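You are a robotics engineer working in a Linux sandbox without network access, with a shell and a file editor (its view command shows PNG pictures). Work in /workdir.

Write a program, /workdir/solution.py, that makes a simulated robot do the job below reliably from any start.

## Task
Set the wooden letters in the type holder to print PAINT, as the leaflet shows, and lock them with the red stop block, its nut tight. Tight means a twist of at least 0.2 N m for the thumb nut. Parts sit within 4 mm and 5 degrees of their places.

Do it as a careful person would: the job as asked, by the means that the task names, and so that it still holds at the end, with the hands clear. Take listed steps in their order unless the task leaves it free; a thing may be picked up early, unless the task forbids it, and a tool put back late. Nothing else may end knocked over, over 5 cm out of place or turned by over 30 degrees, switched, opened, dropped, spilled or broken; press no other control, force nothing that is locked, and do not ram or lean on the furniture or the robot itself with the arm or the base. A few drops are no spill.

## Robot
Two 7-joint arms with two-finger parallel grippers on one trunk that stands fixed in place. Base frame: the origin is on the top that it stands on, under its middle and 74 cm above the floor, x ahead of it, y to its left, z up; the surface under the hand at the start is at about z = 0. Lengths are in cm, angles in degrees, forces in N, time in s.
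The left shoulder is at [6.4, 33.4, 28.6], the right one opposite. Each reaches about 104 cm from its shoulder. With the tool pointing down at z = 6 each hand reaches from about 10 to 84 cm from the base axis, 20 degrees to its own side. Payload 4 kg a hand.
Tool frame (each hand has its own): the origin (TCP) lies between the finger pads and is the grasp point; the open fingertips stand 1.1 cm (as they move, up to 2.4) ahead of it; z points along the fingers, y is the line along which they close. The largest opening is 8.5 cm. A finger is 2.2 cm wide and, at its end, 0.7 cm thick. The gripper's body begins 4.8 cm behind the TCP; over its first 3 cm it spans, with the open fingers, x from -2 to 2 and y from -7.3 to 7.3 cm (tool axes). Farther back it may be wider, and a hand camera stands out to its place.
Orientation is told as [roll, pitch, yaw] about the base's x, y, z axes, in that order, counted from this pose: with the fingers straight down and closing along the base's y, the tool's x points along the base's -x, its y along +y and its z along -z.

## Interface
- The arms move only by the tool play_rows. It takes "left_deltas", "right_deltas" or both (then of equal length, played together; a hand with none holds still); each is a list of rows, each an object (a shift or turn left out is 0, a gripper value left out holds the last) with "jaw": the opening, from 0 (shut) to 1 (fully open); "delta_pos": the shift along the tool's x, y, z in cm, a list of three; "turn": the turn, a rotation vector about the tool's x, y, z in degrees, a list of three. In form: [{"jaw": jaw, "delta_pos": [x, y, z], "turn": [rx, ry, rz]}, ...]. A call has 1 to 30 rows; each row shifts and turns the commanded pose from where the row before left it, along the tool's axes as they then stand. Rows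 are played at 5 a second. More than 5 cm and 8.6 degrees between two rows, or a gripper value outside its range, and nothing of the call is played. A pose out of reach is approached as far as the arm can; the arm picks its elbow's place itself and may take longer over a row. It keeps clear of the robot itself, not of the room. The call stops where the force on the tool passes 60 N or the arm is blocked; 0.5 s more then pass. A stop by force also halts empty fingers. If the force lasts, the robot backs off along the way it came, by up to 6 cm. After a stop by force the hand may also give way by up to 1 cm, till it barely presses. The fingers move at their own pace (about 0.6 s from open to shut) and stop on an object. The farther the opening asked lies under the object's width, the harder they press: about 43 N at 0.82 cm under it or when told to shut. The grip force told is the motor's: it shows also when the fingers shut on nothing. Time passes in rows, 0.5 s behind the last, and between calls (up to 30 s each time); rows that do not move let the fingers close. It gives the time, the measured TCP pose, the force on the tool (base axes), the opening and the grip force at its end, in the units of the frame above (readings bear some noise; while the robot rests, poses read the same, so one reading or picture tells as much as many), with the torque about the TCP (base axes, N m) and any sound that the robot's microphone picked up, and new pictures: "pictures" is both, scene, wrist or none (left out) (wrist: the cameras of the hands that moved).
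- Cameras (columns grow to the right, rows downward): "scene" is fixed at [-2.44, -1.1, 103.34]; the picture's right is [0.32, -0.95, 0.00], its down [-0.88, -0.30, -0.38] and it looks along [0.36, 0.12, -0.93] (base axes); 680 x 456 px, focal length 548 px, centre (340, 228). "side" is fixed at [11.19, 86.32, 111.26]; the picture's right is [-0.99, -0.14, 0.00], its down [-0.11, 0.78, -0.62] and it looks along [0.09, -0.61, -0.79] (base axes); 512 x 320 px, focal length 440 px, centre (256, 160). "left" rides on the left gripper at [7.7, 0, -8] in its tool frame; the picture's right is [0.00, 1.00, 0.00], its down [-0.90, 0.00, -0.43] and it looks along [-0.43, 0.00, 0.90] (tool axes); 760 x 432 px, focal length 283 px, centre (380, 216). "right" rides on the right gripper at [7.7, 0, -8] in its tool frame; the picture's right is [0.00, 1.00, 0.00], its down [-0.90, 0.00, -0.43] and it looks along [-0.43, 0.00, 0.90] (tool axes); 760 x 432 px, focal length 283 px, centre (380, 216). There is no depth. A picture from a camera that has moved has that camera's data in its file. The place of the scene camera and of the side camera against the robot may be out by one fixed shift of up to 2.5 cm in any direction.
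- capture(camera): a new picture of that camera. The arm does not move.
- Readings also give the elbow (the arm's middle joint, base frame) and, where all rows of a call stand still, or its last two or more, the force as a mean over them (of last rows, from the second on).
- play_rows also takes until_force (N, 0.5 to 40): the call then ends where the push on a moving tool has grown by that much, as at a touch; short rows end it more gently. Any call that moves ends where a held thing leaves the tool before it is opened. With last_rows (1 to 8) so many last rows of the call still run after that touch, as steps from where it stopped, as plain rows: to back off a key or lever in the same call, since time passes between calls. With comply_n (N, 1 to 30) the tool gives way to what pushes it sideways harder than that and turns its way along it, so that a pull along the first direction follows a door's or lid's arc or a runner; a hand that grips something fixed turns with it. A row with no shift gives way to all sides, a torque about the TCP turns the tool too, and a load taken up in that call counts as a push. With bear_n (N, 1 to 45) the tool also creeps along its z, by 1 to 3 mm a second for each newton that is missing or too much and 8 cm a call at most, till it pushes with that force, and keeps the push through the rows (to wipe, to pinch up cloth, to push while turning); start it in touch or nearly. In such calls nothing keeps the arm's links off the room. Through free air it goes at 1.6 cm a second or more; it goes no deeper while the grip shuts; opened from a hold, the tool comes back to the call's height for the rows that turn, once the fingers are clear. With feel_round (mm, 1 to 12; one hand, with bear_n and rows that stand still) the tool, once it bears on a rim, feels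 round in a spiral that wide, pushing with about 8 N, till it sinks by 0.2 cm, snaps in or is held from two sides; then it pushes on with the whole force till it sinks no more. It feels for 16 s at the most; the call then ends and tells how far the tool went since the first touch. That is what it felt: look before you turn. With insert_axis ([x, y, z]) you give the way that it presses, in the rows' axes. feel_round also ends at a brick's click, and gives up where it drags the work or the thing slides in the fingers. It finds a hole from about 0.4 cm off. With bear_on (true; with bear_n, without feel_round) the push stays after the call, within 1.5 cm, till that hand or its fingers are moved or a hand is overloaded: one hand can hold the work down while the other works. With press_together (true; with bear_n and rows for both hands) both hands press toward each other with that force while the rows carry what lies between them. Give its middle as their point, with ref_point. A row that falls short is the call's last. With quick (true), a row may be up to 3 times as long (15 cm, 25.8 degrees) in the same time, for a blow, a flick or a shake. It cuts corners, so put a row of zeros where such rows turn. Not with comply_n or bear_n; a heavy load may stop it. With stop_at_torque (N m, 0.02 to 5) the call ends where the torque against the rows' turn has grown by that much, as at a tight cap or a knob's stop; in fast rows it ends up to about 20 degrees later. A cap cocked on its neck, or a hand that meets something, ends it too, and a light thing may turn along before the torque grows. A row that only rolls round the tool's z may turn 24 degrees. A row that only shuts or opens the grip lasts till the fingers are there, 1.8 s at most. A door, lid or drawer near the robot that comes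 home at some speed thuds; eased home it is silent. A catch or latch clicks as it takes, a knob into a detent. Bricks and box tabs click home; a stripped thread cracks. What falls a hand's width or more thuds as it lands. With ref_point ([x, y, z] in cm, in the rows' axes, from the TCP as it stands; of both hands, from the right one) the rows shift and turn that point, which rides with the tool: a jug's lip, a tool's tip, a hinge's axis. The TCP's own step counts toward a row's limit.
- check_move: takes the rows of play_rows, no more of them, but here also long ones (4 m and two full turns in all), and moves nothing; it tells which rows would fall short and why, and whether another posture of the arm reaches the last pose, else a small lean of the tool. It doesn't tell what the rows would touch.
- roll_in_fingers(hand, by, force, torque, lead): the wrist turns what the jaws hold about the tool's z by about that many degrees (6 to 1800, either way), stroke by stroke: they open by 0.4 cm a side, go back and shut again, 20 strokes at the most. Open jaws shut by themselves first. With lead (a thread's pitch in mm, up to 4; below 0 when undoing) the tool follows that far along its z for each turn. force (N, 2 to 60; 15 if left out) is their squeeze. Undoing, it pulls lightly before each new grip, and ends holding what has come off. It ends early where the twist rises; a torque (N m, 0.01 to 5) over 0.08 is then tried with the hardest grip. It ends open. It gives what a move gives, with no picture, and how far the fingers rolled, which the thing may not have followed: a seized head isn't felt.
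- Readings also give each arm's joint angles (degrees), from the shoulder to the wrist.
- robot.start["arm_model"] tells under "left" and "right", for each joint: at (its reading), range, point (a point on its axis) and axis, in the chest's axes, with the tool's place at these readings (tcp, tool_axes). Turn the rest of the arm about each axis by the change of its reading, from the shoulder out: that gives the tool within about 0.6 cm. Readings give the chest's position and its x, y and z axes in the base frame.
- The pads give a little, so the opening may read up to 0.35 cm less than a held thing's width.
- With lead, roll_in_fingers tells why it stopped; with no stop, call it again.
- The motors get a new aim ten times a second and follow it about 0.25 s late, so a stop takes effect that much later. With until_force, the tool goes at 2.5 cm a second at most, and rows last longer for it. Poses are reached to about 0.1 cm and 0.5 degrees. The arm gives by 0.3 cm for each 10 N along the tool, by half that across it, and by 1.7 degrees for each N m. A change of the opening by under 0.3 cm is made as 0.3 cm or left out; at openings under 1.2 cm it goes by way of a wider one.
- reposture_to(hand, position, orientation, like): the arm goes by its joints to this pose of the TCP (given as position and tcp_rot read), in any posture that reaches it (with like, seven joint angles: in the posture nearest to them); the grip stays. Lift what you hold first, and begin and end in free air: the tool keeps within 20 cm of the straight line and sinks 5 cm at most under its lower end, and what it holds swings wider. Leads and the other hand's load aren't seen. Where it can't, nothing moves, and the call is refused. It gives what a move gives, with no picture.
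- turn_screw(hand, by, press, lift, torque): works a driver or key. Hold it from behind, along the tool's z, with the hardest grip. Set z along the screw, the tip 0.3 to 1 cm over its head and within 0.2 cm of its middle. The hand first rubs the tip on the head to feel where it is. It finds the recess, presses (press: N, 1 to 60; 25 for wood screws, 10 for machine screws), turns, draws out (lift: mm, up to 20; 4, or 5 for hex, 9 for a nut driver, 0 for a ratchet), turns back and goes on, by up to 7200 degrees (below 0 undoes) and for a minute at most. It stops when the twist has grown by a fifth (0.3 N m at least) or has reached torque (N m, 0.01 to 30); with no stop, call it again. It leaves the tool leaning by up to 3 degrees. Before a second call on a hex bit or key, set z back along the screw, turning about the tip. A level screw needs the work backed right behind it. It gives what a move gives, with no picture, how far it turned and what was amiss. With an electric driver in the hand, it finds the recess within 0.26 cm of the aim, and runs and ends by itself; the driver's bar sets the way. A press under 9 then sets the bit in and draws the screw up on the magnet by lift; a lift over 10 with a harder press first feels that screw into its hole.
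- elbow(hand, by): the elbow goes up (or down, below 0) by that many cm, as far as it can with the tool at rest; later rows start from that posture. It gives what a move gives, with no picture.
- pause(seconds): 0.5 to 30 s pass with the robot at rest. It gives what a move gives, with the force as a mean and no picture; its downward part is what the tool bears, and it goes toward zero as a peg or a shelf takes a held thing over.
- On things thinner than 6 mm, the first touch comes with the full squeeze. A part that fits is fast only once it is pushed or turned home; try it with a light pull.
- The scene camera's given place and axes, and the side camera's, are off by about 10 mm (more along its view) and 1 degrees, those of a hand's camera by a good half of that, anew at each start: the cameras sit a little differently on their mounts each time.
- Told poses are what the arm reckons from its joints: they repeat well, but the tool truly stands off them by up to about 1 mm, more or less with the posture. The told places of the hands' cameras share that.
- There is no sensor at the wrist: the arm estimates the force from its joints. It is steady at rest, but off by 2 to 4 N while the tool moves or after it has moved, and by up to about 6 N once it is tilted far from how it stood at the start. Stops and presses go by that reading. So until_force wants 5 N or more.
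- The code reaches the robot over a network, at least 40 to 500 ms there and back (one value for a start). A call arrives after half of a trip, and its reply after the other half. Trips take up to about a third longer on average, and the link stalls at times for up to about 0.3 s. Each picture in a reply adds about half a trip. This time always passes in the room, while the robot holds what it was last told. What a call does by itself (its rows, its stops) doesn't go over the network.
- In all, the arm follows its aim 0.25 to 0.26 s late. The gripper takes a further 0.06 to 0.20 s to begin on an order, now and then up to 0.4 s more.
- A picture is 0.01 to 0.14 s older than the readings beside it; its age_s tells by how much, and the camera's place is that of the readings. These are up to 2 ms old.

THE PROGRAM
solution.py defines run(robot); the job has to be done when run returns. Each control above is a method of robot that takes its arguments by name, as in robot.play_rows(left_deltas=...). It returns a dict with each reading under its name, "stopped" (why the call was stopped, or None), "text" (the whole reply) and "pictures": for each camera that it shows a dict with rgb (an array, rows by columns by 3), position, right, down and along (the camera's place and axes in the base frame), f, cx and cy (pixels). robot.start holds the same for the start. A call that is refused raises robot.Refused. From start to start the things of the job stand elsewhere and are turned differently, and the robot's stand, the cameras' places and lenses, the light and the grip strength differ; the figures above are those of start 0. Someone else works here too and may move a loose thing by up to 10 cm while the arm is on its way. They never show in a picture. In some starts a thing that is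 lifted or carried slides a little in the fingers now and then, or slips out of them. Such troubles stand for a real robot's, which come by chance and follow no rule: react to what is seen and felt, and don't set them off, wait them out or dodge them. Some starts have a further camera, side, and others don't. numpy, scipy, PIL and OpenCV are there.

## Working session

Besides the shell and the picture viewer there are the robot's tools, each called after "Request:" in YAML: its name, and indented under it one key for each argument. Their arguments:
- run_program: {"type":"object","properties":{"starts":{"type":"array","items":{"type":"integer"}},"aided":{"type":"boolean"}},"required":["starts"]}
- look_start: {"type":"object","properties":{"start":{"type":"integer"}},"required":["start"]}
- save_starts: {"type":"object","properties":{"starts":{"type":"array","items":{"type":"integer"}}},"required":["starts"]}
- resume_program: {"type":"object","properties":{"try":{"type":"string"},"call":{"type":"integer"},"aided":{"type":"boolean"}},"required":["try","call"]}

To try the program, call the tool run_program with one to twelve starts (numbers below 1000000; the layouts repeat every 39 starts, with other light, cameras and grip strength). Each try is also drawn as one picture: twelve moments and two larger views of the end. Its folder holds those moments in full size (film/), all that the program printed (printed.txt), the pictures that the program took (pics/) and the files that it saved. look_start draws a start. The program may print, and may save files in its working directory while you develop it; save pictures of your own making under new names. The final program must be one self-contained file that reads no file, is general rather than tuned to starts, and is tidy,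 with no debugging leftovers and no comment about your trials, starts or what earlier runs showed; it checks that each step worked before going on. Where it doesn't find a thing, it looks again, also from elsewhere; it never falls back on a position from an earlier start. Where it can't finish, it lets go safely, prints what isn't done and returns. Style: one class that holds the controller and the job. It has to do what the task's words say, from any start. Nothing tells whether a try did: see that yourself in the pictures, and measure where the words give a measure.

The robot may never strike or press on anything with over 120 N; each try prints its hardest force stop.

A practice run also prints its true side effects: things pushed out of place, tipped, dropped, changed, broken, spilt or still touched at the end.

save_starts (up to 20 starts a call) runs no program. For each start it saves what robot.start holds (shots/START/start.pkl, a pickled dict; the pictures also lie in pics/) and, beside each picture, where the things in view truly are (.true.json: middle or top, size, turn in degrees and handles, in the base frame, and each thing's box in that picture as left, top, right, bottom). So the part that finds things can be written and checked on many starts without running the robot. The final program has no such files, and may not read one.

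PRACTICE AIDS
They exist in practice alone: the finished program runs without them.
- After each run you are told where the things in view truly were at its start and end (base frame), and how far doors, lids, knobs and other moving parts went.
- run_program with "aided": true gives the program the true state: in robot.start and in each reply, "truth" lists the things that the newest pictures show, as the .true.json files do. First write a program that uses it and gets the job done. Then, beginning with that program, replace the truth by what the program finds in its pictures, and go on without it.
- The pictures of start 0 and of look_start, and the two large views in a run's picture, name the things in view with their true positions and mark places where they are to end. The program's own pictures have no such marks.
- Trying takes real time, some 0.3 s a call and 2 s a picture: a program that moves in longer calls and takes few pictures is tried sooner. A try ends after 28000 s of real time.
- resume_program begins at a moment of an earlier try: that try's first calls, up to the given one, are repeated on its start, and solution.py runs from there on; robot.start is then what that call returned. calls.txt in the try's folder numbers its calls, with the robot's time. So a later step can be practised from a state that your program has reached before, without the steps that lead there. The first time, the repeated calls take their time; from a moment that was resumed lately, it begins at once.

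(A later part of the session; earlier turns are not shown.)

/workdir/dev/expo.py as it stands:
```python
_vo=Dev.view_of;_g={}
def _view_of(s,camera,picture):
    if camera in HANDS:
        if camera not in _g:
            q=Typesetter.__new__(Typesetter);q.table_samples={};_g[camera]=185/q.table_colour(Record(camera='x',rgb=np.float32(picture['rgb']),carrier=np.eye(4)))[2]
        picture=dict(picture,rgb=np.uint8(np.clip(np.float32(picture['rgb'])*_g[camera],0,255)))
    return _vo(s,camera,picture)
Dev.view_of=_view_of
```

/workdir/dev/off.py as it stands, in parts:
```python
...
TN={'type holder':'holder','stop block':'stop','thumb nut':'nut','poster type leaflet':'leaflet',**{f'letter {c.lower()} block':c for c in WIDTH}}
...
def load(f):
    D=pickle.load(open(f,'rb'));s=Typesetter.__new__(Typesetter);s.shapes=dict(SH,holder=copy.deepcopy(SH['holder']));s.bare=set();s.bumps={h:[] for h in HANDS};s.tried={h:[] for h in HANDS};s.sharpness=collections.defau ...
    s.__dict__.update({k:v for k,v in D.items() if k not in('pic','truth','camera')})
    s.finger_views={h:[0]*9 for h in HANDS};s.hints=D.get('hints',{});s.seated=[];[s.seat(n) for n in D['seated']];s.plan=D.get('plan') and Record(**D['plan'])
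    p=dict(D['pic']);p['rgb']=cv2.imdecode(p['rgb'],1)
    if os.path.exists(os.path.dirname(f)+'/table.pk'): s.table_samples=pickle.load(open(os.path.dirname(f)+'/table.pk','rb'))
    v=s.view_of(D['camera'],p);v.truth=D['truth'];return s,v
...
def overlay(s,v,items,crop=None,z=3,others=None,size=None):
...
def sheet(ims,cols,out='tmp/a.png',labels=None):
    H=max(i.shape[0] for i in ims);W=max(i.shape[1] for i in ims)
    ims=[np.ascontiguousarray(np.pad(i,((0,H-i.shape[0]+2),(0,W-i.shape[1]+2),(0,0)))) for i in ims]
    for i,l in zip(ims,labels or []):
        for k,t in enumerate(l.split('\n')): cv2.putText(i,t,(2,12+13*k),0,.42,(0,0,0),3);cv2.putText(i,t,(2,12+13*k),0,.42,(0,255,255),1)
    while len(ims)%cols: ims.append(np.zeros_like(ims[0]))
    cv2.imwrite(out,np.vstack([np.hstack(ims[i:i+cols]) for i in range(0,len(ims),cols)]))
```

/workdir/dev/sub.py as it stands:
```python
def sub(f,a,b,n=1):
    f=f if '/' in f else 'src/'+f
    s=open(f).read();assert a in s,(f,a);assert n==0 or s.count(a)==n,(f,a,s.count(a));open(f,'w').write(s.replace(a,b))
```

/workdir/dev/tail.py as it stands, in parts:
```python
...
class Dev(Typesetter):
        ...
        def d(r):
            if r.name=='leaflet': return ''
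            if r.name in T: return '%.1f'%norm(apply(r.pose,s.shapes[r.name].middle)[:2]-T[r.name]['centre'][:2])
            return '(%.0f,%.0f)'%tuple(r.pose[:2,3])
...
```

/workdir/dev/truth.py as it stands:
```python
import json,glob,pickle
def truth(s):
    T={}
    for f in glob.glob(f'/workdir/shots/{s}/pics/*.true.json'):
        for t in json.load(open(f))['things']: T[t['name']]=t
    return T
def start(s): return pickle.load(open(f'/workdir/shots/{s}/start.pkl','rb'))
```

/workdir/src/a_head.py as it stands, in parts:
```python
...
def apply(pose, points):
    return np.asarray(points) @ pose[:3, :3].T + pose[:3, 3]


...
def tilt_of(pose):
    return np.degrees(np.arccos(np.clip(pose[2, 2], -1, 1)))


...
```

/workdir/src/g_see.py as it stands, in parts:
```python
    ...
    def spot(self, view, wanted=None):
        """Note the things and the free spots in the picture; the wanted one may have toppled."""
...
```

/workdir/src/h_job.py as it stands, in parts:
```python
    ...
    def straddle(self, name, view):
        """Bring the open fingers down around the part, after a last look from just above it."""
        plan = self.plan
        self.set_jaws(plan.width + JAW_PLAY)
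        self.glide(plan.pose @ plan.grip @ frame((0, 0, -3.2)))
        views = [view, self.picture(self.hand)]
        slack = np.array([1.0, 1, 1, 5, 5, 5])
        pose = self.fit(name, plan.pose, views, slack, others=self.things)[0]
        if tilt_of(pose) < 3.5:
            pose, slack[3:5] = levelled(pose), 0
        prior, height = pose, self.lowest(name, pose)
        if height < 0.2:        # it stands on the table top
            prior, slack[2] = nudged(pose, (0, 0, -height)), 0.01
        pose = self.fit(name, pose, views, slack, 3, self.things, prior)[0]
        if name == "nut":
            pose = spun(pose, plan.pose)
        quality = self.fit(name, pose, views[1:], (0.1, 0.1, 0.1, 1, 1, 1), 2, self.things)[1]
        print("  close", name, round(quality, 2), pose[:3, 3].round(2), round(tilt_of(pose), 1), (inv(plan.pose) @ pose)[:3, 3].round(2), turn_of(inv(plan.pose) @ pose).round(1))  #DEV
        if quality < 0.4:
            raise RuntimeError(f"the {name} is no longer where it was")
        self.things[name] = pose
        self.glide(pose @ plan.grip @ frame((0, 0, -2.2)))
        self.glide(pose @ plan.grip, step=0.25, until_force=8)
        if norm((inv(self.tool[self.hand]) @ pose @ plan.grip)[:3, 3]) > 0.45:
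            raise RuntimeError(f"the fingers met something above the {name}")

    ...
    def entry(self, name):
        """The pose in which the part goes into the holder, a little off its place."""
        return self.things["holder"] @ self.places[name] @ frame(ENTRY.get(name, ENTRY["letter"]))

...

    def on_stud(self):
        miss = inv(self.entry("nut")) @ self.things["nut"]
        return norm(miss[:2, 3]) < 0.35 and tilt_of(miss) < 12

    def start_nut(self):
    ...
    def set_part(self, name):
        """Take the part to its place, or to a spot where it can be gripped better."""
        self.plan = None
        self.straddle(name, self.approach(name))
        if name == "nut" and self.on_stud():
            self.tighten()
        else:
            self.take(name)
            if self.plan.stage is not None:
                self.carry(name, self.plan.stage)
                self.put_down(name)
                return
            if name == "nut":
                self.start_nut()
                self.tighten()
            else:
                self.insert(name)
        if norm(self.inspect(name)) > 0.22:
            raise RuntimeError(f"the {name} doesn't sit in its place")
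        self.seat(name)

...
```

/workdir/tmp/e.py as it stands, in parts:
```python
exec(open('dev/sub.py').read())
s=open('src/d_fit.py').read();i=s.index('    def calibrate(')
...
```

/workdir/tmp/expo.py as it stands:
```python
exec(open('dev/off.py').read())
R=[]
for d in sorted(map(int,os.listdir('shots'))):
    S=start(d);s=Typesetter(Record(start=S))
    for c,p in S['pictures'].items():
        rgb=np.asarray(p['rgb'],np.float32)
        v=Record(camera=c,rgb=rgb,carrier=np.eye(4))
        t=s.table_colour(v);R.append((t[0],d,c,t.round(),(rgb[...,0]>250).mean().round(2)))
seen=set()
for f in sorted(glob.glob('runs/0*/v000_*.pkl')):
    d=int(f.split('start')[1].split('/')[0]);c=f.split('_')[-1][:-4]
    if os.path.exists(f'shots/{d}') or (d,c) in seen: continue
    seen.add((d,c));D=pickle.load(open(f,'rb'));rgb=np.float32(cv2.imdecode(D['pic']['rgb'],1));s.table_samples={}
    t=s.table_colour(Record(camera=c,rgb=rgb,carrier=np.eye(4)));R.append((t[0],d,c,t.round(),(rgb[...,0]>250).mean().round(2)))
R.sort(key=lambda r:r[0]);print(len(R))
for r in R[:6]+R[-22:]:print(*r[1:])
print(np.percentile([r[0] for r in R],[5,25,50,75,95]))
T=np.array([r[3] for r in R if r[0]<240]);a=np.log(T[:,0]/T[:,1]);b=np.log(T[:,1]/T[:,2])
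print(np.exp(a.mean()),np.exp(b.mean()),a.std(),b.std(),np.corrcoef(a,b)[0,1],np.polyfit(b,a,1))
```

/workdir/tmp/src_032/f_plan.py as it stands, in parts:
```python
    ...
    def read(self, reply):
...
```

Request:
run_program:
  starts: [55,59,0,1,8,23]
  aided: true

```text
start 55: the program ran to its end; ended at 1033 s after 260 calls; force stops 0; side effects: none; picture: runs/033_start55/film.png
truly, at the start (base frame, cm): type holder middle [31.7, -1.1, 1.7], turned -87.0 degrees; letter t block middle [38.7, 21.8, 1.8], turned -142.0 degrees; letter n block middle [23.2, 42.7, 1.2], turned -179.0 degrees; letter i block middle [36.7, 33.9, 1.8], turned -19.0 degrees; letter a block middle [21.8, 9.7, 1.2], turned 118.0 degrees; letter p block middle [16.6, 23.8, 1.2], turned -87.0 degrees; stop block middle [33.9, -17.9, 1.3], turned -7.0 degrees; thumb nut middle [26.9, -21.6, 1.3], turned 9.0 degrees; poster type leaflet middle [55.1, -4.4, 13.3], turned -94.0 degrees; stop block board middle [30.5, -27.5, 0.3], turned -83.0 degrees; letter e block middle [34.4, 28.1, 1.8], turned -93.0 degrees; letter board middle [30.0, 26.5, 0.3], turned -90.0 degrees; letter l block middle [25.5, 23.9, 1.8], turned -92.0 degrees
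truly, at the end (base frame, cm): type holder middle [31.6, -1.2, 1.7], turned -88.0 degrees; letter t block middle [31.3, 8.1, 2.1], turned -88.0 degrees; letter n block middle [31.5, 4.5, 2.1], turned 92.0 degrees; letter i block middle [31.5, 1.9, 2.1], turned -88.0 degrees; letter a block middle [31.6, -0.8, 2.1], turned -88.0 degrees; letter p block middle [31.7, -4.4, 2.1], turned -88.0 degrees; stop block middle [31.8, -9.0, 1.8], turned -88.0 degrees; thumb nut middle [31.9, -10.0, 3.4], turned 21.0 degrees; purple painting shirt middle [32.0, 69.1, 0.6], its own corners (two of the hem, then the upper outer ends) [[15.3, 46.0, 0.8], [48.6, 46.0, 0.3], [57.1, 80.5, 0.3], [6.8, 80.5, 0.8]], the middle of its top edge [32.0, 89.4, 0.6], 100% lying open; orange painting shirt middle [28.0, 69.1, 0.2], its own corners (two of the hem, then the upper outer ends) [[11.3, 46.0, 0.2], [44.6, 46.0, 0.2], [53.2, 80.6, 0.2], [2.7, 80.6, 0.3]], the middle of its top edge [28.0, 89.4, 0.2], 100% lying open; letter e block middle [34.4, 28.1, 1.8], turned -93.0 degrees; stop block board middle [30.5, -27.6, 0.3], turned -83.0 degrees; letter board middle [30.0, 26.5, 0.3], turned -90.0 degrees; pink rag middle [20.9, -74.7, 1.8], its own corners [[20.6, -78.3, 0.1], [25.3, -66.7, 0.3], [23.6, -69.4, 2.5], [14.4, -85.8, 0.1]], 29% lying open; letter l block middle [25.5, 23.9, 1.8], turned -92.0 degrees
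Setback: stopped (left hand): the held thing left the tool;  | nut isn't seen at its place | nut didn't come tight | nut didn't come tight | PAINT is set and locked. cpu 78 MB 222

start 59: the program ran to its end; ended at 542 s after 193 calls; force stops 0; side effects: none; picture: runs/033_start59/film.png
truly, at the start (base frame, cm): type holder middle [23.7, -3.5, 1.7], turned -89.0 degrees; letter t block middle [20.6, 30.0, 1.8], turned -76.0 degrees; letter n block middle [29.0, 37.6, 1.6], turned -5.0 degrees; letter i block middle [21.0, 14.2, 1.8], turned -98.0 degrees; letter a block middle [34.2, -7.8, 1.2], turned -127.0 degrees; letter p block middle [16.2, 41.6, 1.2], turned -34.0 degrees; stop block middle [8.1, -9.9, 0.9], turned 115.0 degrees; thumb nut middle [16.1, 1.2, 0.7], turned 2.0 degrees; poster type leaflet middle [50.3, -2.6, 13.3], turned -92.0 degrees; letter e block middle [28.7, 26.3, 1.8], turned -88.0 degrees; stop block board middle [23.5, -26.8, 0.3], turned -111.0 degrees; letter board middle [24.4, 24.4, 0.3], turned -85.0 degrees; letter l block middle [20.2, 21.4, 1.8], turned -87.0 degrees
truly, at the end (base frame, cm): type holder middle [23.7, -3.5, 1.7], turned -89.0 degrees; letter t block middle [23.6, 5.7, 2.1], turned -89.0 degrees; letter n block middle [23.6, 2.2, 2.1], turned -89.0 degrees; letter i block middle [23.7, -0.4, 2.1], turned -89.0 degrees; letter a block middle [23.7, -3.2, 2.1], turned -89.0 degrees; letter p block middle [23.7, -6.8, 2.1], turned -89.0 degrees; stop block middle [23.8, -11.4, 1.8], turned -89.0 degrees; thumb nut middle [23.8, -12.3, 3.4], turned -13.0 degrees; purple painting shirt middle [27.0, 69.1, 0.6], its own corners (two of the hem, then the upper outer ends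) [[10.3, 46.0, 0.8], [43.6, 46.0, 0.3], [52.1, 80.5, 0.3], [1.8, 80.5, 0.8]], the middle of its top edge [27.0, 89.4, 0.6], 100% lying open; orange painting shirt middle [23.0, 69.1, 0.2], its own corners (two of the hem, then the upper outer ends) [[6.3, 46.0, 0.2], [39.6, 46.0, 0.2], [48.2, 80.6, 0.2], [-2.3, 80.6, 0.3]], the middle of its top edge [23.0, 89.4, 0.2], 100% lying open; letter e block middle [28.7, 26.3, 1.8], turned -88.0 degrees; stop block board middle [23.5, -26.8, 0.3], turned -111.0 degrees; letter board middle [24.4, 24.4, 0.3], turned -85.0 degrees; pink rag middle [15.9, -74.7, 1.8], its own corners [[15.6, -78.3, 0.1], [20.3, -66.7, 0.3], [18.6, -69.4, 2.5], [9.4, -85.8, 0.1]], 29% lying open
PAINT is set and locked. cpu 66 MB 222

start 0: the program ran to its end; ended at 669 s after 223 calls; force stops 0; side effects: none; picture: runs/033_start0/film.png
truly, at the start (base frame, cm): type holder middle [34.5, 4.6, 1.7], turned -104.0 degrees; letter t block middle [46.1, 42.5, 1.5], turned -28.0 degrees; letter n block middle [15.4, 38.0, 1.2], turned -170.0 degrees; letter i block middle [39.0, 23.8, 1.8], turned 49.0 degrees; letter a block middle [51.1, 33.9, 1.2], turned -105.0 degrees; letter p block middle [20.9, 19.9, 1.2], turned -178.0 degrees; stop block middle [35.2, -31.1, 1.5], turned -105.0 degrees; thumb nut middle [44.1, -15.4, 0.7], turned -163.0 degrees; poster type leaflet middle [58.9, 4.9, 13.3], turned -89.0 degrees; letter e block middle [39.4, 33.1, 1.8], turned -93.0 degrees; letter board middle [35.0, 31.5, 0.3], turned -90.0 degrees; letter l block middle [30.5, 28.9, 1.8], turned -92.0 degrees; stop block board middle [34.3, -24.7, 0.3], turned -81.0 degrees; purple painting shirt middle [37.0, 74.1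, 0.6], its own corners (two of the hem, then the upper outer ends) [[20.3, 51.0, 0.8], [53.6, 51.0, 0.3], [62.1, 85.5, 0.3], [11.8, 85.5, 0.8]], the middle of its top edge [37.0, 94.4, 0.6], 100% lying open
truly, at the end (base frame, cm): type holder middle [34.5, 4.5, 1.7], turned -104.0 degrees; letter t block middle [36.7, 13.6, 2.1], turned -104.0 degrees; letter n block middle [35.9, 10.1, 2.1], turned -104.0 degrees; letter i block middle [35.2, 7.6, 2.1], turned 76.0 degrees; letter a block middle [34.6, 4.9, 2.1], turned -104.0 degrees; letter p block middle [33.7, 1.4, 2.1], turned -104.0 degrees; stop block middle [32.6, -3.0, 1.8], turned -104.0 degrees; thumb nut middle [32.4, -4.0, 3.4], turned -166.0 degrees; letter e block middle [39.4, 33.1, 1.8], turned -93.0 degrees; letter board middle [35.0, 31.5, 0.3], turned -90.0 degrees; pink rag middle [25.9, -69.7, 1.8], its own corners [[25.6, -73.3, 0.1], [30.3, -61.7, 0.3], [28.6, -64.4, 2.5], [19.4, -80.8, 0.1]], 29% lying open; letter l block middle [30.5, 28.9, 1.8], turned -92.0 degrees; purple painting shirt middle [37.0, 74.1, 0.6], its own corners (two of the hem, then the upper outer ends) [[20.3, 51.0, 0.8], [53.6, 51.0, 0.3], [62.1, 85.5, 0.3], [11.8, 85.5, 0.8]], the middle of its top edge [37.0, 94.4, 0.6], 100% lying open; orange painting shirt middle [33.0, 74.1, 0.2], its own corners (two of the hem, then the upper outer ends) [[16.3, 51.0, 0.2], [49.6, 51.0, 0.2], [58.2, 85.6, 0.2], [7.7, 85.6, 0.3]], the middle of its top edge [33.0, 94.4, 0.2], 100% lying open; stop block board middle [34.3, -24.7, 0.3], turned -81.0 degrees
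PAINT is set and locked. cpu 161 MB 236

start 1: the program ran to its end; ended at 767 s after 236 calls; force stops 0; side effects: none; picture: runs/033_start1/film.png
truly, at the start (base frame, cm): type holder middle [32.5, -7.1, 1.7], turned -83.0 degrees; letter t block middle [46.5, 36.4, 1.2], turned -152.0 degrees; letter n block middle [17.4, 2.9, 1.2], turned 43.0 degrees; letter i block middle [29.9, 38.0, 1.2], turned 148.0 degrees; letter a block middle [35.0, 31.0, 1.8], turned 66.0 degrees; letter p block middle [42.0, -6.6, 1.2], turned -92.0 degrees; stop block middle [42.6, -31.3, 1.2], turned -64.0 degrees; thumb nut middle [15.8, -23.0, 0.7], turned -158.0 degrees; poster type leaflet middle [58.9, -5.5, 13.3], turned -89.0 degrees; letter e block middle [40.0, 21.5, 1.8], turned -95.0 degrees; letter l block middle [30.9, 17.6, 1.8], turned -94.0 degrees; letter board middle [35.5, 20.1, 0.3], turned -92.0 degrees; stop block board middle [35.1, -35.1, 0.3], turned -94.0 degrees
truly, at the end (base frame, cm): type holder middle [32.3, -7.1, 1.7], turned -82.0 degrees; letter t block middle [31.1, 2.1, 2.1], turned -82.0 degrees; letter n block middle [31.5, -1.5, 2.1], turned 98.0 degrees; letter i block middle [31.9, -4.0, 2.1], turned 98.0 degrees; letter a block middle [32.3, -6.8, 2.1], turned -82.0 degrees; letter p block middle [32.7, -10.3, 2.1], turned -82.0 degrees; stop block middle [33.4, -14.9, 1.8], turned -82.0 degrees; thumb nut middle [33.5, -15.9, 3.4], turned -102.0 degrees; purple painting shirt middle [37.0, 64.1, 0.6], its own corners (two of the hem, then the upper outer ends) [[20.3, 41.0, 0.8], [53.6, 41.0, 0.3], [62.1, 75.5, 0.3], [11.8, 75.5, 0.8]], the middle of its top edge [37.0, 84.4, 0.6], 100% lying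 open; orange painting shirt middle [33.0, 64.1, 0.2], its own corners (two of the hem, then the upper outer ends) [[16.3, 41.0, 0.2], [49.6, 41.0, 0.2], [58.2, 75.6, 0.2], [7.7, 75.6, 0.3]], the middle of its top edge [33.0, 84.4, 0.2], 100% lying open; stop block board middle [35.1, -35.1, 0.3], turned -94.0 degrees; letter e block middle [40.0, 21.5, 1.8], turned -95.0 degrees; pink rag middle [25.9, -79.7, 1.8], its own corners [[25.6, -83.3, 0.1], [30.3, -71.7, 0.3], [28.6, -74.4, 2.5], [19.4, -90.8, 0.1]], 29% lying open
N isn't properly in the fingers | Setback: there is no way to grip the I | PAINT is set and locked. cpu 75 MB 230

start 8: the program ran to its end; ended at 571 s after 193 calls; force stops 0; side effects: none; picture: runs/033_start8/film.png
truly, at the start (base frame, cm): type holder middle [33.8, -4.2, 1.7], turned -87.0 degrees; letter t block middle [15.8, 9.7, 1.2], turned 65.0 degrees; letter n block middle [49.4, 27.2, 1.2], turned 137.0 degrees; letter i block middle [43.9, 8.3, 0.8], turned 82.0 degrees; letter a block middle [23.2, 0.8, 1.2], turned 72.0 degrees; letter p block middle [20.0, 23.2, 1.2], turned -141.0 degrees; stop block middle [39.4, -31.5, 1.5], turned 113.0 degrees; thumb nut middle [25.3, -22.2, 0.7], turned 153.0 degrees; poster type leaflet middle [59.1, -8.7, 13.3], turned -88.0 degrees; letter e block middle [39.4, 23.1, 1.8], turned -93.0 degrees; letter l block middle [30.5, 18.9, 1.8], turned -92.0 degrees; letter board middle [35.0, 21.5, 0.3], turned -90.0 degrees; stop block board middle [34.9, -34.3, 0.3], turned -84.0 degrees
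truly, at the end (base frame, cm): type holder middle [33.8, -4.0, 1.7], turned -87.0 degrees; letter t block middle [33.4, 5.3, 2.1], turned -87.0 degrees; letter n block middle [33.5, 1.8, 2.1], turned 93.0 degrees; letter i block middle [33.7, -0.8, 2.1], turned -87.0 degrees; letter a block middle [33.8, -3.6, 2.1], turned -87.0 degrees; letter p block middle [34.0, -7.2, 2.1], turned -87.0 degrees; stop block middle [34.1, -11.8, 1.8], turned -87.0 degrees; thumb nut middle [34.2, -12.7, 3.4], turned 168.0 degrees; purple painting shirt middle [37.0, 64.1, 0.6], its own corners (two of the hem, then the upper outer ends) [[20.3, 41.0, 0.8], [53.6, 41.0, 0.3], [62.1, 75.5, 0.3], [11.8, 75.5, 0.8]], the middle of its top edge [37.0, 84.4, 0.6], 100% lying open; orange painting shirt middle [33.0, 64.1, 0.2], its own corners (two of the hem, then the upper outer ends) [[16.3, 41.0, 0.2], [49.6, 41.0, 0.2], [58.2, 75.6, 0.2], [7.7, 75.6, 0.3]], the middle of its top edge [33.0, 84.4, 0.2], 100% lying open; stop block board middle [34.9, -34.3, 0.3], turned -84.0 degrees; letter e block middle [39.4, 23.1, 1.8], turned -93.0 degrees; pink rag middle [25.9, -79.7, 1.8], its own corners [[25.6, -83.3, 0.1], [30.3, -71.7, 0.3], [28.6, -74.4, 2.5], [19.4, -90.8, 0.1]], 29% lying open; letter board middle [35.0, 21.5, 0.3], turned -90.0 degrees
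PAINT is set and locked. cpu 71 MB 226

start 23: the program ran to its end; ended at 709 s after 237 calls; force stops 0; side effects: none; picture: runs/033_start23/film.png
truly, at the start (base frame, cm): type holder middle [22.4, -4.6, 1.7], turned -90.0 degrees; letter t block middle [32.1, 34.9, 1.8], turned -98.0 degrees; letter n block middle [5.7, 15.1, 1.2], turned 35.0 degrees; letter i block middle [18.0, 37.9, 1.8], turned 84.0 degrees; letter a block middle [35.2, -6.0, 1.2], turned 180.0 degrees; letter p block middle [43.4, 25.5, 1.2], turned 134.0 degrees; stop block middle [9.9, 4.1, 0.9], turned -24.0 degrees; thumb nut middle [21.6, -21.5, 1.0], turned 88.0 degrees; letter e block middle [29.4, 28.1, 1.8], turned -93.0 degrees; poster type leaflet middle [50.7, -2.9, 13.3], turned -91.0 degrees; letter board middle [25.0, 26.5, 0.3], turned -90.0 degrees; letter l block middle [20.5, 23.9, 1.8], turned -92.0 degrees; stop block board middle [27.1, -28.8, 0.3], turned -81.0 degrees
truly, at the end (base frame, cm): type holder middle [22.4, -4.6, 1.7], turned -90.0 degrees; letter t block middle [22.4, 4.7, 2.1], turned -90.0 degrees; letter n block middle [22.4, 1.1, 2.1], turned 90.0 degrees; letter i block middle [22.4, -1.5, 2.1], turned 90.0 degrees; letter a block middle [22.3, -4.2, 2.1], turned -90.0 degrees; letter p block middle [22.3, -7.8, 2.1], turned -90.0 degrees; stop block middle [22.3, -12.4, 1.8], turned -90.0 degrees; thumb nut middle [22.3, -13.4, 3.4], turned 97.0 degrees; purple painting shirt middle [27.0, 69.1, 0.6], its own corners (two of the hem, then the upper outer ends) [[10.3, 46.0, 0.8], [43.6, 46.0, 0.3], [52.1, 80.5, 0.3], [1.8, 80.5, 0.8]], the middle of its top edge [27.0, 89.4, 0.6], 100% lying open; letter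 e block middle [29.4, 28.1, 1.8], turned -93.0 degrees; orange painting shirt middle [23.0, 69.1, 0.2], its own corners (two of the hem, then the upper outer ends) [[6.3, 46.0, 0.2], [39.6, 46.0, 0.2], [48.2, 80.6, 0.2], [-2.3, 80.6, 0.3]], the middle of its top edge [23.0, 89.4, 0.2], 100% lying open; stop block board middle [27.1, -28.8, 0.3], turned -81.0 degrees; letter board middle [25.0, 26.5, 0.3], turned -90.0 degrees; letter l block middle [20.5, 23.9, 1.8], turned -92.0 degrees; pink rag middle [15.9, -74.7, 1.8], its own corners [[15.6, -78.3, 0.1], [20.3, -66.7, 0.3], [18.6, -69.4, 2.5], [9.4, -85.8, 0.1]], 29% lying open
nut isn't seen at its place | PAINT is set and locked. cpu 82 MB 227
```

```bash
cd /workdir; sed -n '/plan nut/,$p' runs/033_start55/log.txt | grep -vE "tighten/(set_jaws|glide)|swing|picture" | cut -c1-250 | tail -52
```

```text
  spot nut 1.9 s leaflet: holder:0.0 nut:0.1 missed ['L', 'E']
  plan nut 1.0 s ('left', 316, np.float64(2.6), False)
#186 straddle/set_jaws l 651.3 [32.0, -9.96, 14.61] [-0.1, 0.2, 92.4] F [-0.7, -1.1, -1.5] w 3.49 g0  
#187 straddle/glide l 652.8 [32.06, -10.45, 9.05] [0.2, -4.0, 92.4] F [-1.0, -0.7, 1.4] w 3.49 g0  
  close nut 0.77 [32.07 -9.91  2.85] 6.9 [-0.09  0.   -0.21] [ 0.6  3.  -0. ]
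#189 straddle/glide l 654.1 [31.97, -10.51, 7.97] [-0.8, -7.1, 92.3] F [0.9, -1.0, 1.3] w 3.49 g0  
#190 straddle/glide l 656.9 [32.08, -10.21, 5.65] [-0.8, -7.2, 92.4] F [0.5, -1.4, 0.8] w 3.49 g0  
#191 tighten/run_down l 715.4 [32.13, -10.6, 6.6] [-5.0, 4.8, -138.4] F [-0.7, -0.3, -0.8] w 0.0 g17 [76, 48, 26, 86, -18, 57, -88] fingers rolled: 410.0 | strokes: 6 | stopped: the grip shut on nothing
Setback: the nut didn't come tight
#192 recover/release/set_jaws l 716.7 [32.13, -10.6, 6.6] [-5.0, 4.8, -138.4] F [-0.8, 0.1, 0.4] w 3.49 g0  
#193 recover/release/glide l 718.4 [32.07, -11.39, 13.48] [-5.0, 4.8, -138.4] F [0.2, -2.1, -1.4] w 3.49 g0  
  plan nut 1.5 s ('left', 460, np.float64(2.6), False)
#195 approach/set_jaws l 723.5 [32.01, -11.38, 14.64] [-6.9, 0.7, -177.6] F [0.5, -2.0, 0.8] w 8.53 g0  
  spot nut 1.9 s holder:0.2 L:0.2 nut:0.1/t6 missed ['leaflet', 'E']
  plan nut 1.2 s ('left', 330, np.float64(2.6), False)
#197 straddle/set_jaws l 728.3 [32.01, -11.38, 14.64] [-6.9, 0.7, -177.6] F [0.4, -2.1, 0.9] w 3.56 g0  
#198 straddle/glide l 729.8 [32.42, -10.32, 9.1] [-5.1, -3.4, -177.2] F [-1.6, -0.8, 0.1] w 3.56 g0  
  close nut 0.73 [31.94 -9.89  2.78] 6.9 [ 0.03 -0.1  -0.24] [-3.5 -3.3 -0.1]
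#200 straddle/glide l 731.2 [32.46, -10.2, 7.87] [-1.9, -6.4, -177.0] F [0.3, -0.9, 0.5] w 3.56 g0  
#201 straddle/glide l 733.7 [32.27, -9.91, 5.57] [-1.4, -6.7, -176.9] F [1.5, -1.1, 1.4] w 3.56 g0  
#202 tighten/run_down l 790.5 [32.45, -10.12, 6.56] [6.7, 2.1, 63.6] F [0.1, -0.7, 0.6] w 0.0 g17 [38, 49, -30, 86, 21, 55, 44] fingers rolled: 473.0 | strokes: 5 | stopped: the grip shut on nothing
Setback: the nut didn't come tight
#203 recover/release/set_jaws l 791.8 [32.46, -10.12, 6.56] [6.7, 2.1, 63.6] F [-1.1, -0.5, -0.5] w 3.49 g0  
#204 recover/release/glide l 793.5 [33.29, -10.31, 13.56] [6.7, 2.2, 63.6] F [1.8, -2.0, 0.7] w 3.49 g0  
  plan nut 2.0 s ('left', 536, np.float64(2.6), False)
#206 approach/set_jaws l 801.7 [33.32, -10.18, 14.59] [1.5, 6.5, 2.8] F [0.3, 0.5, 0.5] w 8.53 g0  
  spot nut 2.2 s leaflet: holder:0.1 nut:0.1 missed ['L', 'E']
  plan nut 1.1 s ('left', 330, np.float64(2.6), False)
#208 straddle/set_jaws l 806.7 [33.32, -10.18, 14.6] [1.5, 6.5, 2.8] F [0.4, 0.4, 0.7] w 3.44 g0  
#209 straddle/glide l 808.2 [31.94, -10.03, 8.85] [0.5, 1.9, 2.8] F [-0.6, -1.7, 1.5] w 3.49 g0  
  close nut 0.86 [ 31.79 -10.01   2.8 ] 0.0 [0.01 0.04 0.02] [ 1.8 -0.3  0. ]
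#211 straddle/glide l 809.6 [31.75, -10.02, 7.92] [0.1, 0.0, 2.8] F [-0.6, -1.4, 0.9] w 3.49 g0  
#212 straddle/glide l 812.1 [31.77, -10.03, 5.66] [0.1, 0.0, 2.8] F [0.9, -0.5, 2.3] w 3.49 g0  
#213 tighten/run_down l 878.2 [31.84, -10.02, 5.66] [-0.3, -0.4, -77.7] F [-0.6, -0.1, 0.7] w 3.96 g0 [29, 56, -54, 93, 52, 58, 158] fingers rolled: 630.0 | strokes: 6
  holder 0.9 [0.06 0.01 0.03] [-0.5  0.2 -0.2]
  sits nut 0.87 [ 0.   -0.01 -0.02] [0.  0.1 0. ]
#215 tighten/run_down/glide l 879.9 [31.85, -10.05, 5.48] [-0.4, 0.2, -77.7] F [-1.3, -2.8, 2.0] w 3.96 g0  
#216 tighten/run_down l 900.8 [31.84, -10.01, 5.45] [0.1, -0.2, 96.5] F [0.5, -1.5, 1.2] w 3.88 g0 [52, 44, -12, 93, 12, 44, 15] fingers rolled: 2.0 | strokes: 2 | stopped: the twist at the wrist rose to the torque asked for
#219 tighten l 911.5 [31.82, -10.05, 5.47] [-0.1, -0.2, 77.9] F [0.9, -2.0, 0.5] w 2.56 g21  
#223 tighten l 923.6 [31.85, -10.01, 5.43] [0.5, -0.4, 77.8] F [-1.6, -1.2, 0.5] w 2.6 g21  
#227 tighten l 936.7 [31.84, -9.98, 5.45] [-0.1, -0.1, 77.7] F [-0.5, -1.9, 2.4] w 2.6 g21  
#231 tighten l 949.6 [31.8, -10.01, 5.49] [0.1, -0.1, 78.0] F [-1.2, -2.0, 1.4] w 2.6 g21  
#235 tighten l 961.8 [31.83, -10.02, 5.47] [0.3, -0.3, 78.1] F [-0.5, -0.7, 1.4] w 2.6 g21  
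#239 tighten l 974.5 [31.82, -9.99, 5.47] [-0.1, -0.1, 77.9] F [0.7, -1.4, 1.5] w 2.6 g22  
#243 tighten l 986.8 [31.83, -10.0, 5.43] [0.2, -0.2, 77.2] F [-0.6, -1.5, 0.0] w 2.6 g21  
#247 tighten l 1001.0 [31.84, -10.0, 5.5] [0.0, -0.2, 77.9] F [-1.2, -0.6, 0.0] w 2.6 g22  
#251 tighten l 1012.5 [31.84, -10.0, 5.46] [0.3, -0.2, 78.0] F [0.3, -0.2, 0.8] w 2.6 g21  
#255 tighten l 1024.4 [31.85, -10.05, 5.43] [-0.1, -0.2, 77.9] F [-1.0, -2.4, 0.6] w 2.6 g22  
#257 tighten/release/glide l 1027.2 [31.85, -10.03, 12.45] [0.2, -0.1, 77.4] F [0.0, -2.2, -0.5] w 3.51 g0  
  holder 0.87 [ 0.03 -0.02  0.02] [0.3 0.  0.4]
  sits nut 0.61 [-0.03 -0.1  -0.  ] [0. 0. 0.]
PAINT is set and locked.
```

```bash
cd /workdir; grep -hE "sits nut" runs/033_start23/log.txt; for s in 0 1 8 59; do grep -hE "sits nut" runs/033_start$s/log.txt | awk '{printf $3" "}'; echo; done; for s in 1005 52 56 57 58 59; do grep -hE "sits nut" runs/032_start$s/log.txt | awk '{printf $3" "}'; echo; done; grep -h "^  holder" runs/033_*/log.txt | awk '{print $2}' | sort -n | head -12 | tr '\n' ' '
```

```text
  sits nut 0.85 [-0.  -0.   0.6] [ 0.  0. -0.]
  sits nut 0.91 [ 0.   -0.01  0.37] [0.1 0.  0.1]
  sits nut 0.91 [ 0.   -0.    0.09] [0.  0.1 0.1]
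  sits nut 0.41 [-0.01  0.02  0.  ] [ 0. -0.  0.]
  sits nut 0.79 [0.02 0.01 0.  ] [ 0. -0. -0.]
0.84 0.95 0.91 0.78 
0.93 0.83 0.8 0.72 
0.83 0.8 0.75 0.91 
0.91 0.86 0.83 0.74 
0.91 0.76 0.8 0.91 
0.92 0.84 0.87 0.87 
0.78 0.91 0.85 0.76 
0.85 0.9 0.93 0.86 
0.85 0.92 0.86 0.88 0.95 
0.85 0.83 0.77 0.86 
0.71 0.71 0.72 0.74 0.74 0.76 0.77 0.78 0.79 0.79 0.79 0.79 
```

```bash
cd /workdir; python - <<'E'
exec(open('dev/sub.py').read())
f='src/h_job.py'
sub(f,"        if tilt_of(pose) < 3.5:\n","        if tilt_of(pose) < 3.5 or self.on_stud(name):\n")
sub(f,'''    def on_stud(self):
        miss = inv(self.entry("nut")) @ self.things["nut"]
        return norm(miss[:2, 3]) < 0.35 and tilt_of(miss) < 12
''','''    def on_stud(self, name):
        miss = inv(self.entry(name)) @ self.things[name]
        return name == "nut" and norm(miss[:2, 3]) < 0.6 and tilt_of(miss) < 16
''')
sub(f,'if name == "nut" and self.on_stud():','if self.on_stud(name):')
E
sed -n '/plan nut/,$p' runs/033_start55/log.txt | grep -E "sits|run_down |Setback|close" | cut -c1-200 | head -9; grep -B12 -A8 "no way to grip" runs/033_start1/log.txt | grep -vE "swing|picture" | cut -c1-170
```

```text
  close nut 0.66 [ 26.99 -21.51   0.44] 5.0 [0.01 0.06 0.24] [-0.  3.  0.]
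  sits nut 0.76 [-0.01 -0.02  0.6 ] [-0.  0.  0.]
#171 tighten/run_down l 419.5 [32.07, -10.01, 6.25] [0.9, 2.1, -77.3] F [-0.2, -1.0, 1.5] w 3.84 g0 [31, 56, -53, 90, 50, 62, 159] fingers rolled: 890.0 | strokes: 6
  sits nut 0.76 [ 0.   -0.01  0.32] [-0.   0.1  0. ]
#174 tighten/run_down l 493.6 [31.99, -9.92, 5.72] [0.4, 0.0, -77.5] F [-0.9, -1.6, 0.0] w 3.84 g0 [28, 57, -56, 92, 54, 61, 157] fingers rolled: 900.0 | strokes: 6
  sits nut 0.87 [ 0.01 -0.01  0.08] [0.  0.1 0. ]
#177 tighten/run_down l 565.6 [32.11, -10.02, 5.67] [0.0, 0.2, -77.1] F [0.2, -0.1, -0.5] w 3.88 g0 [28, 58, -56, 92, 54, 61, 157] fingers rolled: 720.0 | strokes: 6
  sits nut 0.87 [ 0.   -0.02 -0.01] [0.  0.1 0. ]
#180 tighten/run_down l 639.7 [31.95, -10.05, 5.75] [-0.1, -0.3, 45.9] F [-0.3, -0.8, 0.9] w 3.84 g0 [42, 47, -28, 93, 28, 48, 52] fingers rolled: 644.0 | strokes: 6
  spot I 1.5 s holder:0.1 stop:0.3/t6 P:0.1 nut:0.1 missed ['I', 'A', 'L', 'E', 'leaflet']
  spot I 1.9 s leaflet: holder:0.0 I:19.7 L:0.2 missed ['A', 'P', 'stop', 'nut', 'E']
  plan I 0.6 s ('right', 535, np.float64(4.8), False)
  spot I 2.1 s holder:0.3 L:0.1 E:0.1 I:36.9/t24 missed ['A', 'P', 'stop', 'nut', 'leaflet']
  plan I 7.0 s None
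Setback: there is no way to grip the I
  spot I 1.6 s leaflet: holder:0.1 I:19.7 L:0.2 missed ['A', 'P', 'stop', 'nut', 'E']
  plan I 0.5 s ('left', 674, np.float64(4.8), False)
#83 approach/set_jaws l 232.2 [40.11, 20.39, 12.52] [0.8, -0.7, 86.3] F [0.8, 2.0, -0.6] w 8.52 g0  
```

```bash
cd /workdir; grep -n "on_stud" src/*.py; grep -nE "spot I|plan I|close I|Setback" runs/033_start1/log.txt | cut -c1-130; grep -B1 -E "I:(19|36)" runs/033_start1/log.txt | grep '^#' | cut -c1-60
```

```text
src/h_job.py:177:        if tilt_of(pose) < 3.5 or self.on_stud(name):
src/h_job.py:289:    def on_stud(self, name):
src/h_job.py:382:        if self.on_stud(name):
66:Setback: the N isn't properly in the fingers
103:  plan I 0.4 s ('right', 528, np.float64(4.8), False)
107:  spot I 1.8 s holder:0.3 A:0.1 P:0.1 E:0.1 L:0.1 I:36.9/t24 missed ['stop', 'nut', 'leaflet']
108:  plan I 0.4 s ('right', 1403, np.float64(4.8), False)
111:  spot I 1.5 s holder:0.1 stop:0.3/t6 P:0.1 nut:0.1 missed ['I', 'A', 'L', 'E', 'leaflet']
114:  spot I 1.9 s leaflet: holder:0.0 I:19.7 L:0.2 missed ['A', 'P', 'stop', 'nut', 'E']
115:  plan I 0.6 s ('right', 535, np.float64(4.8), False)
119:  spot I 2.1 s holder:0.3 L:0.1 E:0.1 I:36.9/t24 missed ['A', 'P', 'stop', 'nut', 'leaflet']
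120:  plan I 7.0 s None
121:Setback: there is no way to grip the I
125:  spot I 1.6 s leaflet: holder:0.1 I:19.7 L:0.2 missed ['A', 'P', 'stop', 'nut', 'E']
126:  plan I 0.5 s ('left', 674, np.float64(4.8), False)
131:  spot I 1.4 s A:0.2 E:0.1 L:0.1 I:0.2 missed ['holder', 'P', 'stop', 'nut', 'leaflet']
132:  plan I 0.4 s ('left', 541, np.float64(4.8), False)
135:  spot I 1.0 s A:0.2 I:0.2 missed ['holder', 'P', 'stop', 'nut', 'E', 'L']
136:  plan I 0.4 s ('left', 619, np.float64(4.8), False)
140:  close I 0.9 [29.99 38.17  0.  ] 0.0 [-0.03  0.01 -0.01] [ 0.1 -0.3  0.3]
#11 survey/look_at/picture left
#70 approach/picture right
#74 find/look_at/picture right
#77 approach/picture right
#80 find/look_at/picture right
```

```bash
cd /workdir; cat > tmp/t4.py <<'E'
exec(open('dev/off.py').read())
ims=[];L=[];n=sys.argv[1]
for f in sys.argv[2:]:
    s,v=load('runs/'+f);s.spot(v,n)
    for r in v.log:
        if r.name==n and r.taken:
            ims.append(overlay(s,v,[(n,r.pose)],60,others={},size=300));L.append(f[4:]+'\ne%.2f c%.2f p%.2f s%.2f r%.1f'%(r.edges,r.colours,r.pattern,r.seen,r.resolution))
sheet(ims,5,labels=L)
E
python tmp/t4.py I 033_start1/v011_left.pkl 033_start1/v070_right.pkl 033_start1/v074_right.pkl 033_start1/v077_right.pkl 033_start1/v080_right.pkl
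```

```text
(no output)
```

View /workdir/tmp/a.png

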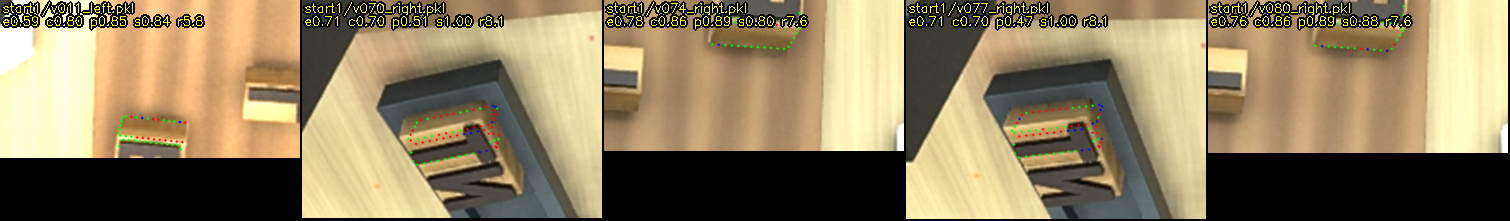

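```bash
cd /workdir; cat dev/want.py; ls tmp/*.pkl
```

```text
# re-run spot on the views in which a part was wanted; usage: want.py [-n N] runs...   (collects cases into cases/)
exec(open('dev/off.py').read())
import re,shutil,multiprocessing as mp
def collect(r):
    L=open(r+'/log.txt').read().split('\n');cnt=collections.Counter()
    for a,b in zip(L,L[1:]):
        m=re.match(r'  spot (\w+)',b)
        if not m or m[1] in('None','leaflet') or a[0]!='#' or a.split()[-1] not in HANDS: continue
        f=f"{r}/v{int(a.split()[0][1:]):03d}_{a.split()[-1]}.pkl";n=m[1]
        D=pickle.load(open(f,'rb'));t=[t for t in D['truth'] or [] if TN.get(t['name'])==n]
        if not t: continue
        t=t[0];e=np.array(D['pic']['position']);d=norm(e-t['centre']);key=(n,*np.round(t['centre']),round(t['tilt']/5),d<24)
        if d>33 or cnt[key]>=2 or np.dot(unit(t['centre']-e),D['pic']['along'])<.93: continue
        cnt[key]+=1;shutil.copy(f,f"cases/{r[5:].replace('_start','s')}_{a.split()[0][1:]}_{n}.pkl")
def job(f):
    n=f[:-4].split('_')[-1];s,v=load(f);s.things.pop(n,None);t=[t for t in v.truth if TN.get(t['name'])==n][0];t0=time.process_time();s.spot(v,n);dt=time.process_time()-t0
    def err(r):
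        y=np.degrees(np.arctan2(r.pose[1,0],r.pose[0,0]))-t['yaw'];m=SYMMETRY.get(n,360);c=apply(r.pose,SH[n].corners);c=(c.min(0)+c.max(0))/2
        tl=tilt_of(r.pose);dt=abs(tl-t['tilt']) if n!='stop' else min(abs(tl-t['tilt']),abs(180-tl-t['tilt']))
        return norm(c-t['centre']),dt,abs((y+m/2)%m-m/2)*(n!='nut' and t['tilt']<50)
    good=lambda r:(np.array(err(r))<(.7,12,12)).all()
    R=[r for r in v.log if r.name==n];T=[r for r in R if r.taken];r=(T or [r for r in R if good(r)] or sorted(R,key=lambda r:err(r)[0]) or [None])[0]
    st='ok' if T and good(r) else 'WRONG' if T else 'rej' if r and good(r) else 'miss'
    P=tposes([t],180)[n];im=overlay(s,v,[(n,r.pose)] if r else [],z=3,others={k:s.things[k] for k in s.things.keys()&LARGE if k!=n});e=s.eye(v);c=s.pixels(v,apply(inv(e),t['centre']))*3;h=int(3*v.f/norm(e[:3,3]-t['centre'])*(2.4 if n=='nut' else 4.6))
    im=cv2.resize(cv2.getRectSubPix(im,(2*h,2*h),tuple(map(float,c))),(190,190),interpolation=cv2.INTER_AREA)
    return st,im,f"{f[6:-4]} {st}\nt{t['tilt']:.0f} z{t['centre'][2]}"+('\n'*11+f"d{err(r)[0]:.1f} t{tilt_of(r.pose):.0f} s{r.seen:.2f}\ne{r.edges:.2f} c{r.colours:.2f} p{r.pattern:.2f}" if r else ''),dt
if __name__=='__main__':
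    os.makedirs('cases',exist_ok=True);F=[]
    for a in sys.argv[1:]:
        if a.startswith('runs'): collect(a)
        else: F.append(a)
    with mp.Pool(2) as p: R=p.map(job,F or sorted(glob.glob('cases/*.pkl')),1)
    print(collections.Counter(r[0] for r in R),'dt',np.mean([r[3] for r in R]),max(r[3] for r in R));B=[r for r in R if r[0]!='ok' or os.environ.get('ALL')][:40]
    if B: sheet([r[1] for r in B],8,labels=[r[2] for r in B])
tmp/cal32.pkl
tmp/col.pkl
tmp/det.pkl
tmp/fingers.pkl
tmp/hold.pkl
tmp/shape.pkl
```

```bash
cd /workdir; cat > tmp/t5.py <<'E'
exec(open('dev/off.py').read())
import multiprocessing as mp,re
def job(f):
    n=f[:-4].split('_')[-1];s,v=load(f);s.things.pop(n,None);t=[t for t in v.truth if TN.get(t['name'])==n][0];s.spot(v,n)
    return [(f[6:-4],n,round(t['tilt']),round(tilt_of(r.pose)),round(norm(apply(r.pose,SH[n].middle)-t['centre']),1),*np.round([r.edges,r.colours,r.pattern,r.seen],2).tolist()) for r in v.log if r.name==n and r.taken]
if __name__=='__main__':
    with mp.Pool(2) as p: R=sum(p.map(job,sorted(glob.glob('cases/*_[TNIAP].pkl')),1),[])
    pickle.dump(R,open('tmp/t5.pkl','wb'))
    for lo,hi in((0,12),(12,50),(50,190)):
        X=[r for r in R if lo<=r[3]<hi and r[4]<1];print(lo,hi,len(X),*[k+str(np.percentile([r[i] for r in X],(0,3,10,50))) for k,i in zip('ecps',range(5,9))])
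    print([r[8] for r in R if r[1]=='I' and r[8]<.97])
E
time python tmp/t5.py; grep -hE "^  spot [TNIAP] " runs/02[34]_*/log.txt runs/03[23]_*/log.txt | python -c "
import sys,re
n=0
for l in sys.stdin:
    w=l.split()[1];n+=1;m=re.search(' '+w+r':([\d.]+|\(\S+)(\S*)',l)
    if m and (m[1][0]=='(' or float(m[1])>1.2): print(m[0],end='')
print(' of',n)"
```

```text
0 12 268 e[0.6  0.74 0.79 0.89] c[0.71 0.73 0.78 0.83] p[0.71 0.76 0.83 0.9 ] s[0.96 1.   1.   1.  ]
12 50 1 e[0.83 0.83 0.83 0.83] c[0.87 0.87 0.87 0.87] p[0.94 0.94 0.94 0.94] s[1. 1. 1. 1.]
50 190 11 e[0.68 0.7  0.73 0.75] c[0.82 0.83 0.85 0.92] p[0.84 0.85 0.86 0.98] s[1. 1. 1. 1.]
[]
 I:25.3/t27 I:20.4/t89 N:30.3/t179 N:30.6/t179 N:30.6/t179 N:30.3/t179 N:23.6/t179 I:36.9/t24 I:19.7 I:36.9/t24 I:19.7 of 223
real	5m38.389s
user	10m46.708s
sys	0m10.979s
```

```bash
cd /workdir; F=$(grep -B1 -E "^  spot N .* N:(30|23)\.[0-9]/t179" runs/02[34]_*/log.txt runs/03[23]_*/log.txt | grep -- '-#' | sed -E 's|runs/(.*)/log.txt-#([0-9]+) \S+ (\w+)|\1 \2 \3|' | awk '{printf "%s/v%03d_%s.pkl ",$1,$2,$3}'); echo $F; python tmp/t4.py N $F; R=$(echo $F | cut -d/ -f1); grep -E "spot N|plan N|close N|Setback" runs/$R/log.txt | cut -c1-110 | head -24
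```

```text
033_start0/v034_left.pkl 033_start0/v036_left.pkl 033_start0/v041_left.pkl 033_start0/v050_left.pkl 033_start0/v056_left.pkl
  spot None 2.3 s leaflet: holder:2.7 stop:2.5 P:3.1 E:3.5 I:3.3 A:3.1 T:3.5 nut:2.6 missed ['N', 'L']
  spot None 2.0 s leaflet: holder:0.0 stop:0.3 A:0.0 E:0.3 I:0.4 nut:0.2 missed ['T', 'N', 'P', 'L']
  spot None 1.7 s leaflet: E:0.1 A:0.0 L:0.1 missed ['holder', 'T', 'N', 'I', 'P', 'stop', 'nut']
  spot None 2.1 s leaflet: stop:1.4 nut:1.3 missed ['holder', 'T', 'N', 'I', 'A', 'P', 'E', 'L']
  spot None 2.6 s leaflet: A:0.1 E:0.1 I:0.1 L:0.0 T:0.3 missed ['holder', 'N', 'P', 'stop', 'nut']
  spot None 2.1 s leaflet: holder:0.1 stop:0.2 T:0.1/t6 A:0.1 E:0.4 I:0.4 L:0.3 nut:0.2 missed ['N', 'P']
  spot None 2.4 s leaflet: holder:2.7 stop:2.4 P:3.1 I:3.3 E:3.6 nut:2.5 missed ['T', 'N', 'A', 'L']
  spot None 1.8 s leaflet: stop:0.5 P:0.4 missed ['holder', 'T', 'N', 'I', 'A', 'nut', 'L', 'E']
  spot N 4.0 s leaflet: I:0.6 missed ['holder', 'N', 'A', 'P', 'stop', 'nut', 'L', 'E']
  spot None 2.4 s leaflet: holder:2.7 stop:2.5 P:3.1 E:3.7/t5 A:3.1 nut:2.5 missed ['N', 'I', 'L']
  spot N 4.3 s leaflet: I:12.0 L:14.2 A:0.4 N:30.3/t179 missed ['holder', 'P', 'stop', 'nut', 'E']
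  spot N 4.0 s leaflet: L:0.2 A:0.3 N:30.6/t179 missed ['holder', 'I', 'P', 'stop', 'nut', 'E']
  plan N 8.0 s ('left', 628, np.float64(4.8), [22.0, 8.0, 2.2])
  spot N 2.9 s leaflet: E:0.2 P:0.3 L:0.2 I:0.1 missed ['holder', 'N', 'A', 'stop', 'nut']
  spot N 3.4 s leaflet: A:0.3 P:0.3 L:0.2 N:30.6/t179 missed ['holder', 'I', 'stop', 'nut', 'E']
  plan N 6.0 s ('left', 688, np.float64(4.8), [22.0, 8.0, 2.2])
  spot N 2.2 s I:0.5 missed ['holder', 'N', 'A', 'P', 'stop', 'nut', 'E', 'L', 'leaflet']
  spot N 3.4 s leaflet: P:0.3 L:0.2 missed ['holder', 'N', 'I', 'A', 'stop', 'nut', 'E']
  spot None 2.1 s leaflet: holder:2.7 stop:2.5 P:3.1 E:3.8/t6 nut:2.5 missed ['N', 'I', 'A', 'L']
  spot N 3.4 s leaflet: P:0.3 I:7.6 N:30.3/t179 missed ['holder', 'A', 'stop', 'nut', 'L', 'E']
  spot None 2.1 s leaflet: holder:2.7 stop:2.4 P:3.1 I:3.3 L:3.5 nut:2.5 missed ['N', 'A', 'E']
  spot N 3.9 s L:0.1 A:0.3 missed ['holder', 'N', 'I', 'P', 'stop', 'nut', 'leaflet', 'E']
  spot None 2.0 s leaflet: holder:2.7 stop:2.5 P:3.1 nut:2.5 missed ['N', 'I', 'A', 'E', 'L']
  spot N 3.6 s A:0.3 P:0.3 N:23.6/t179 missed ['holder', 'I', 'stop', 'nut', 'E', 'L']
```

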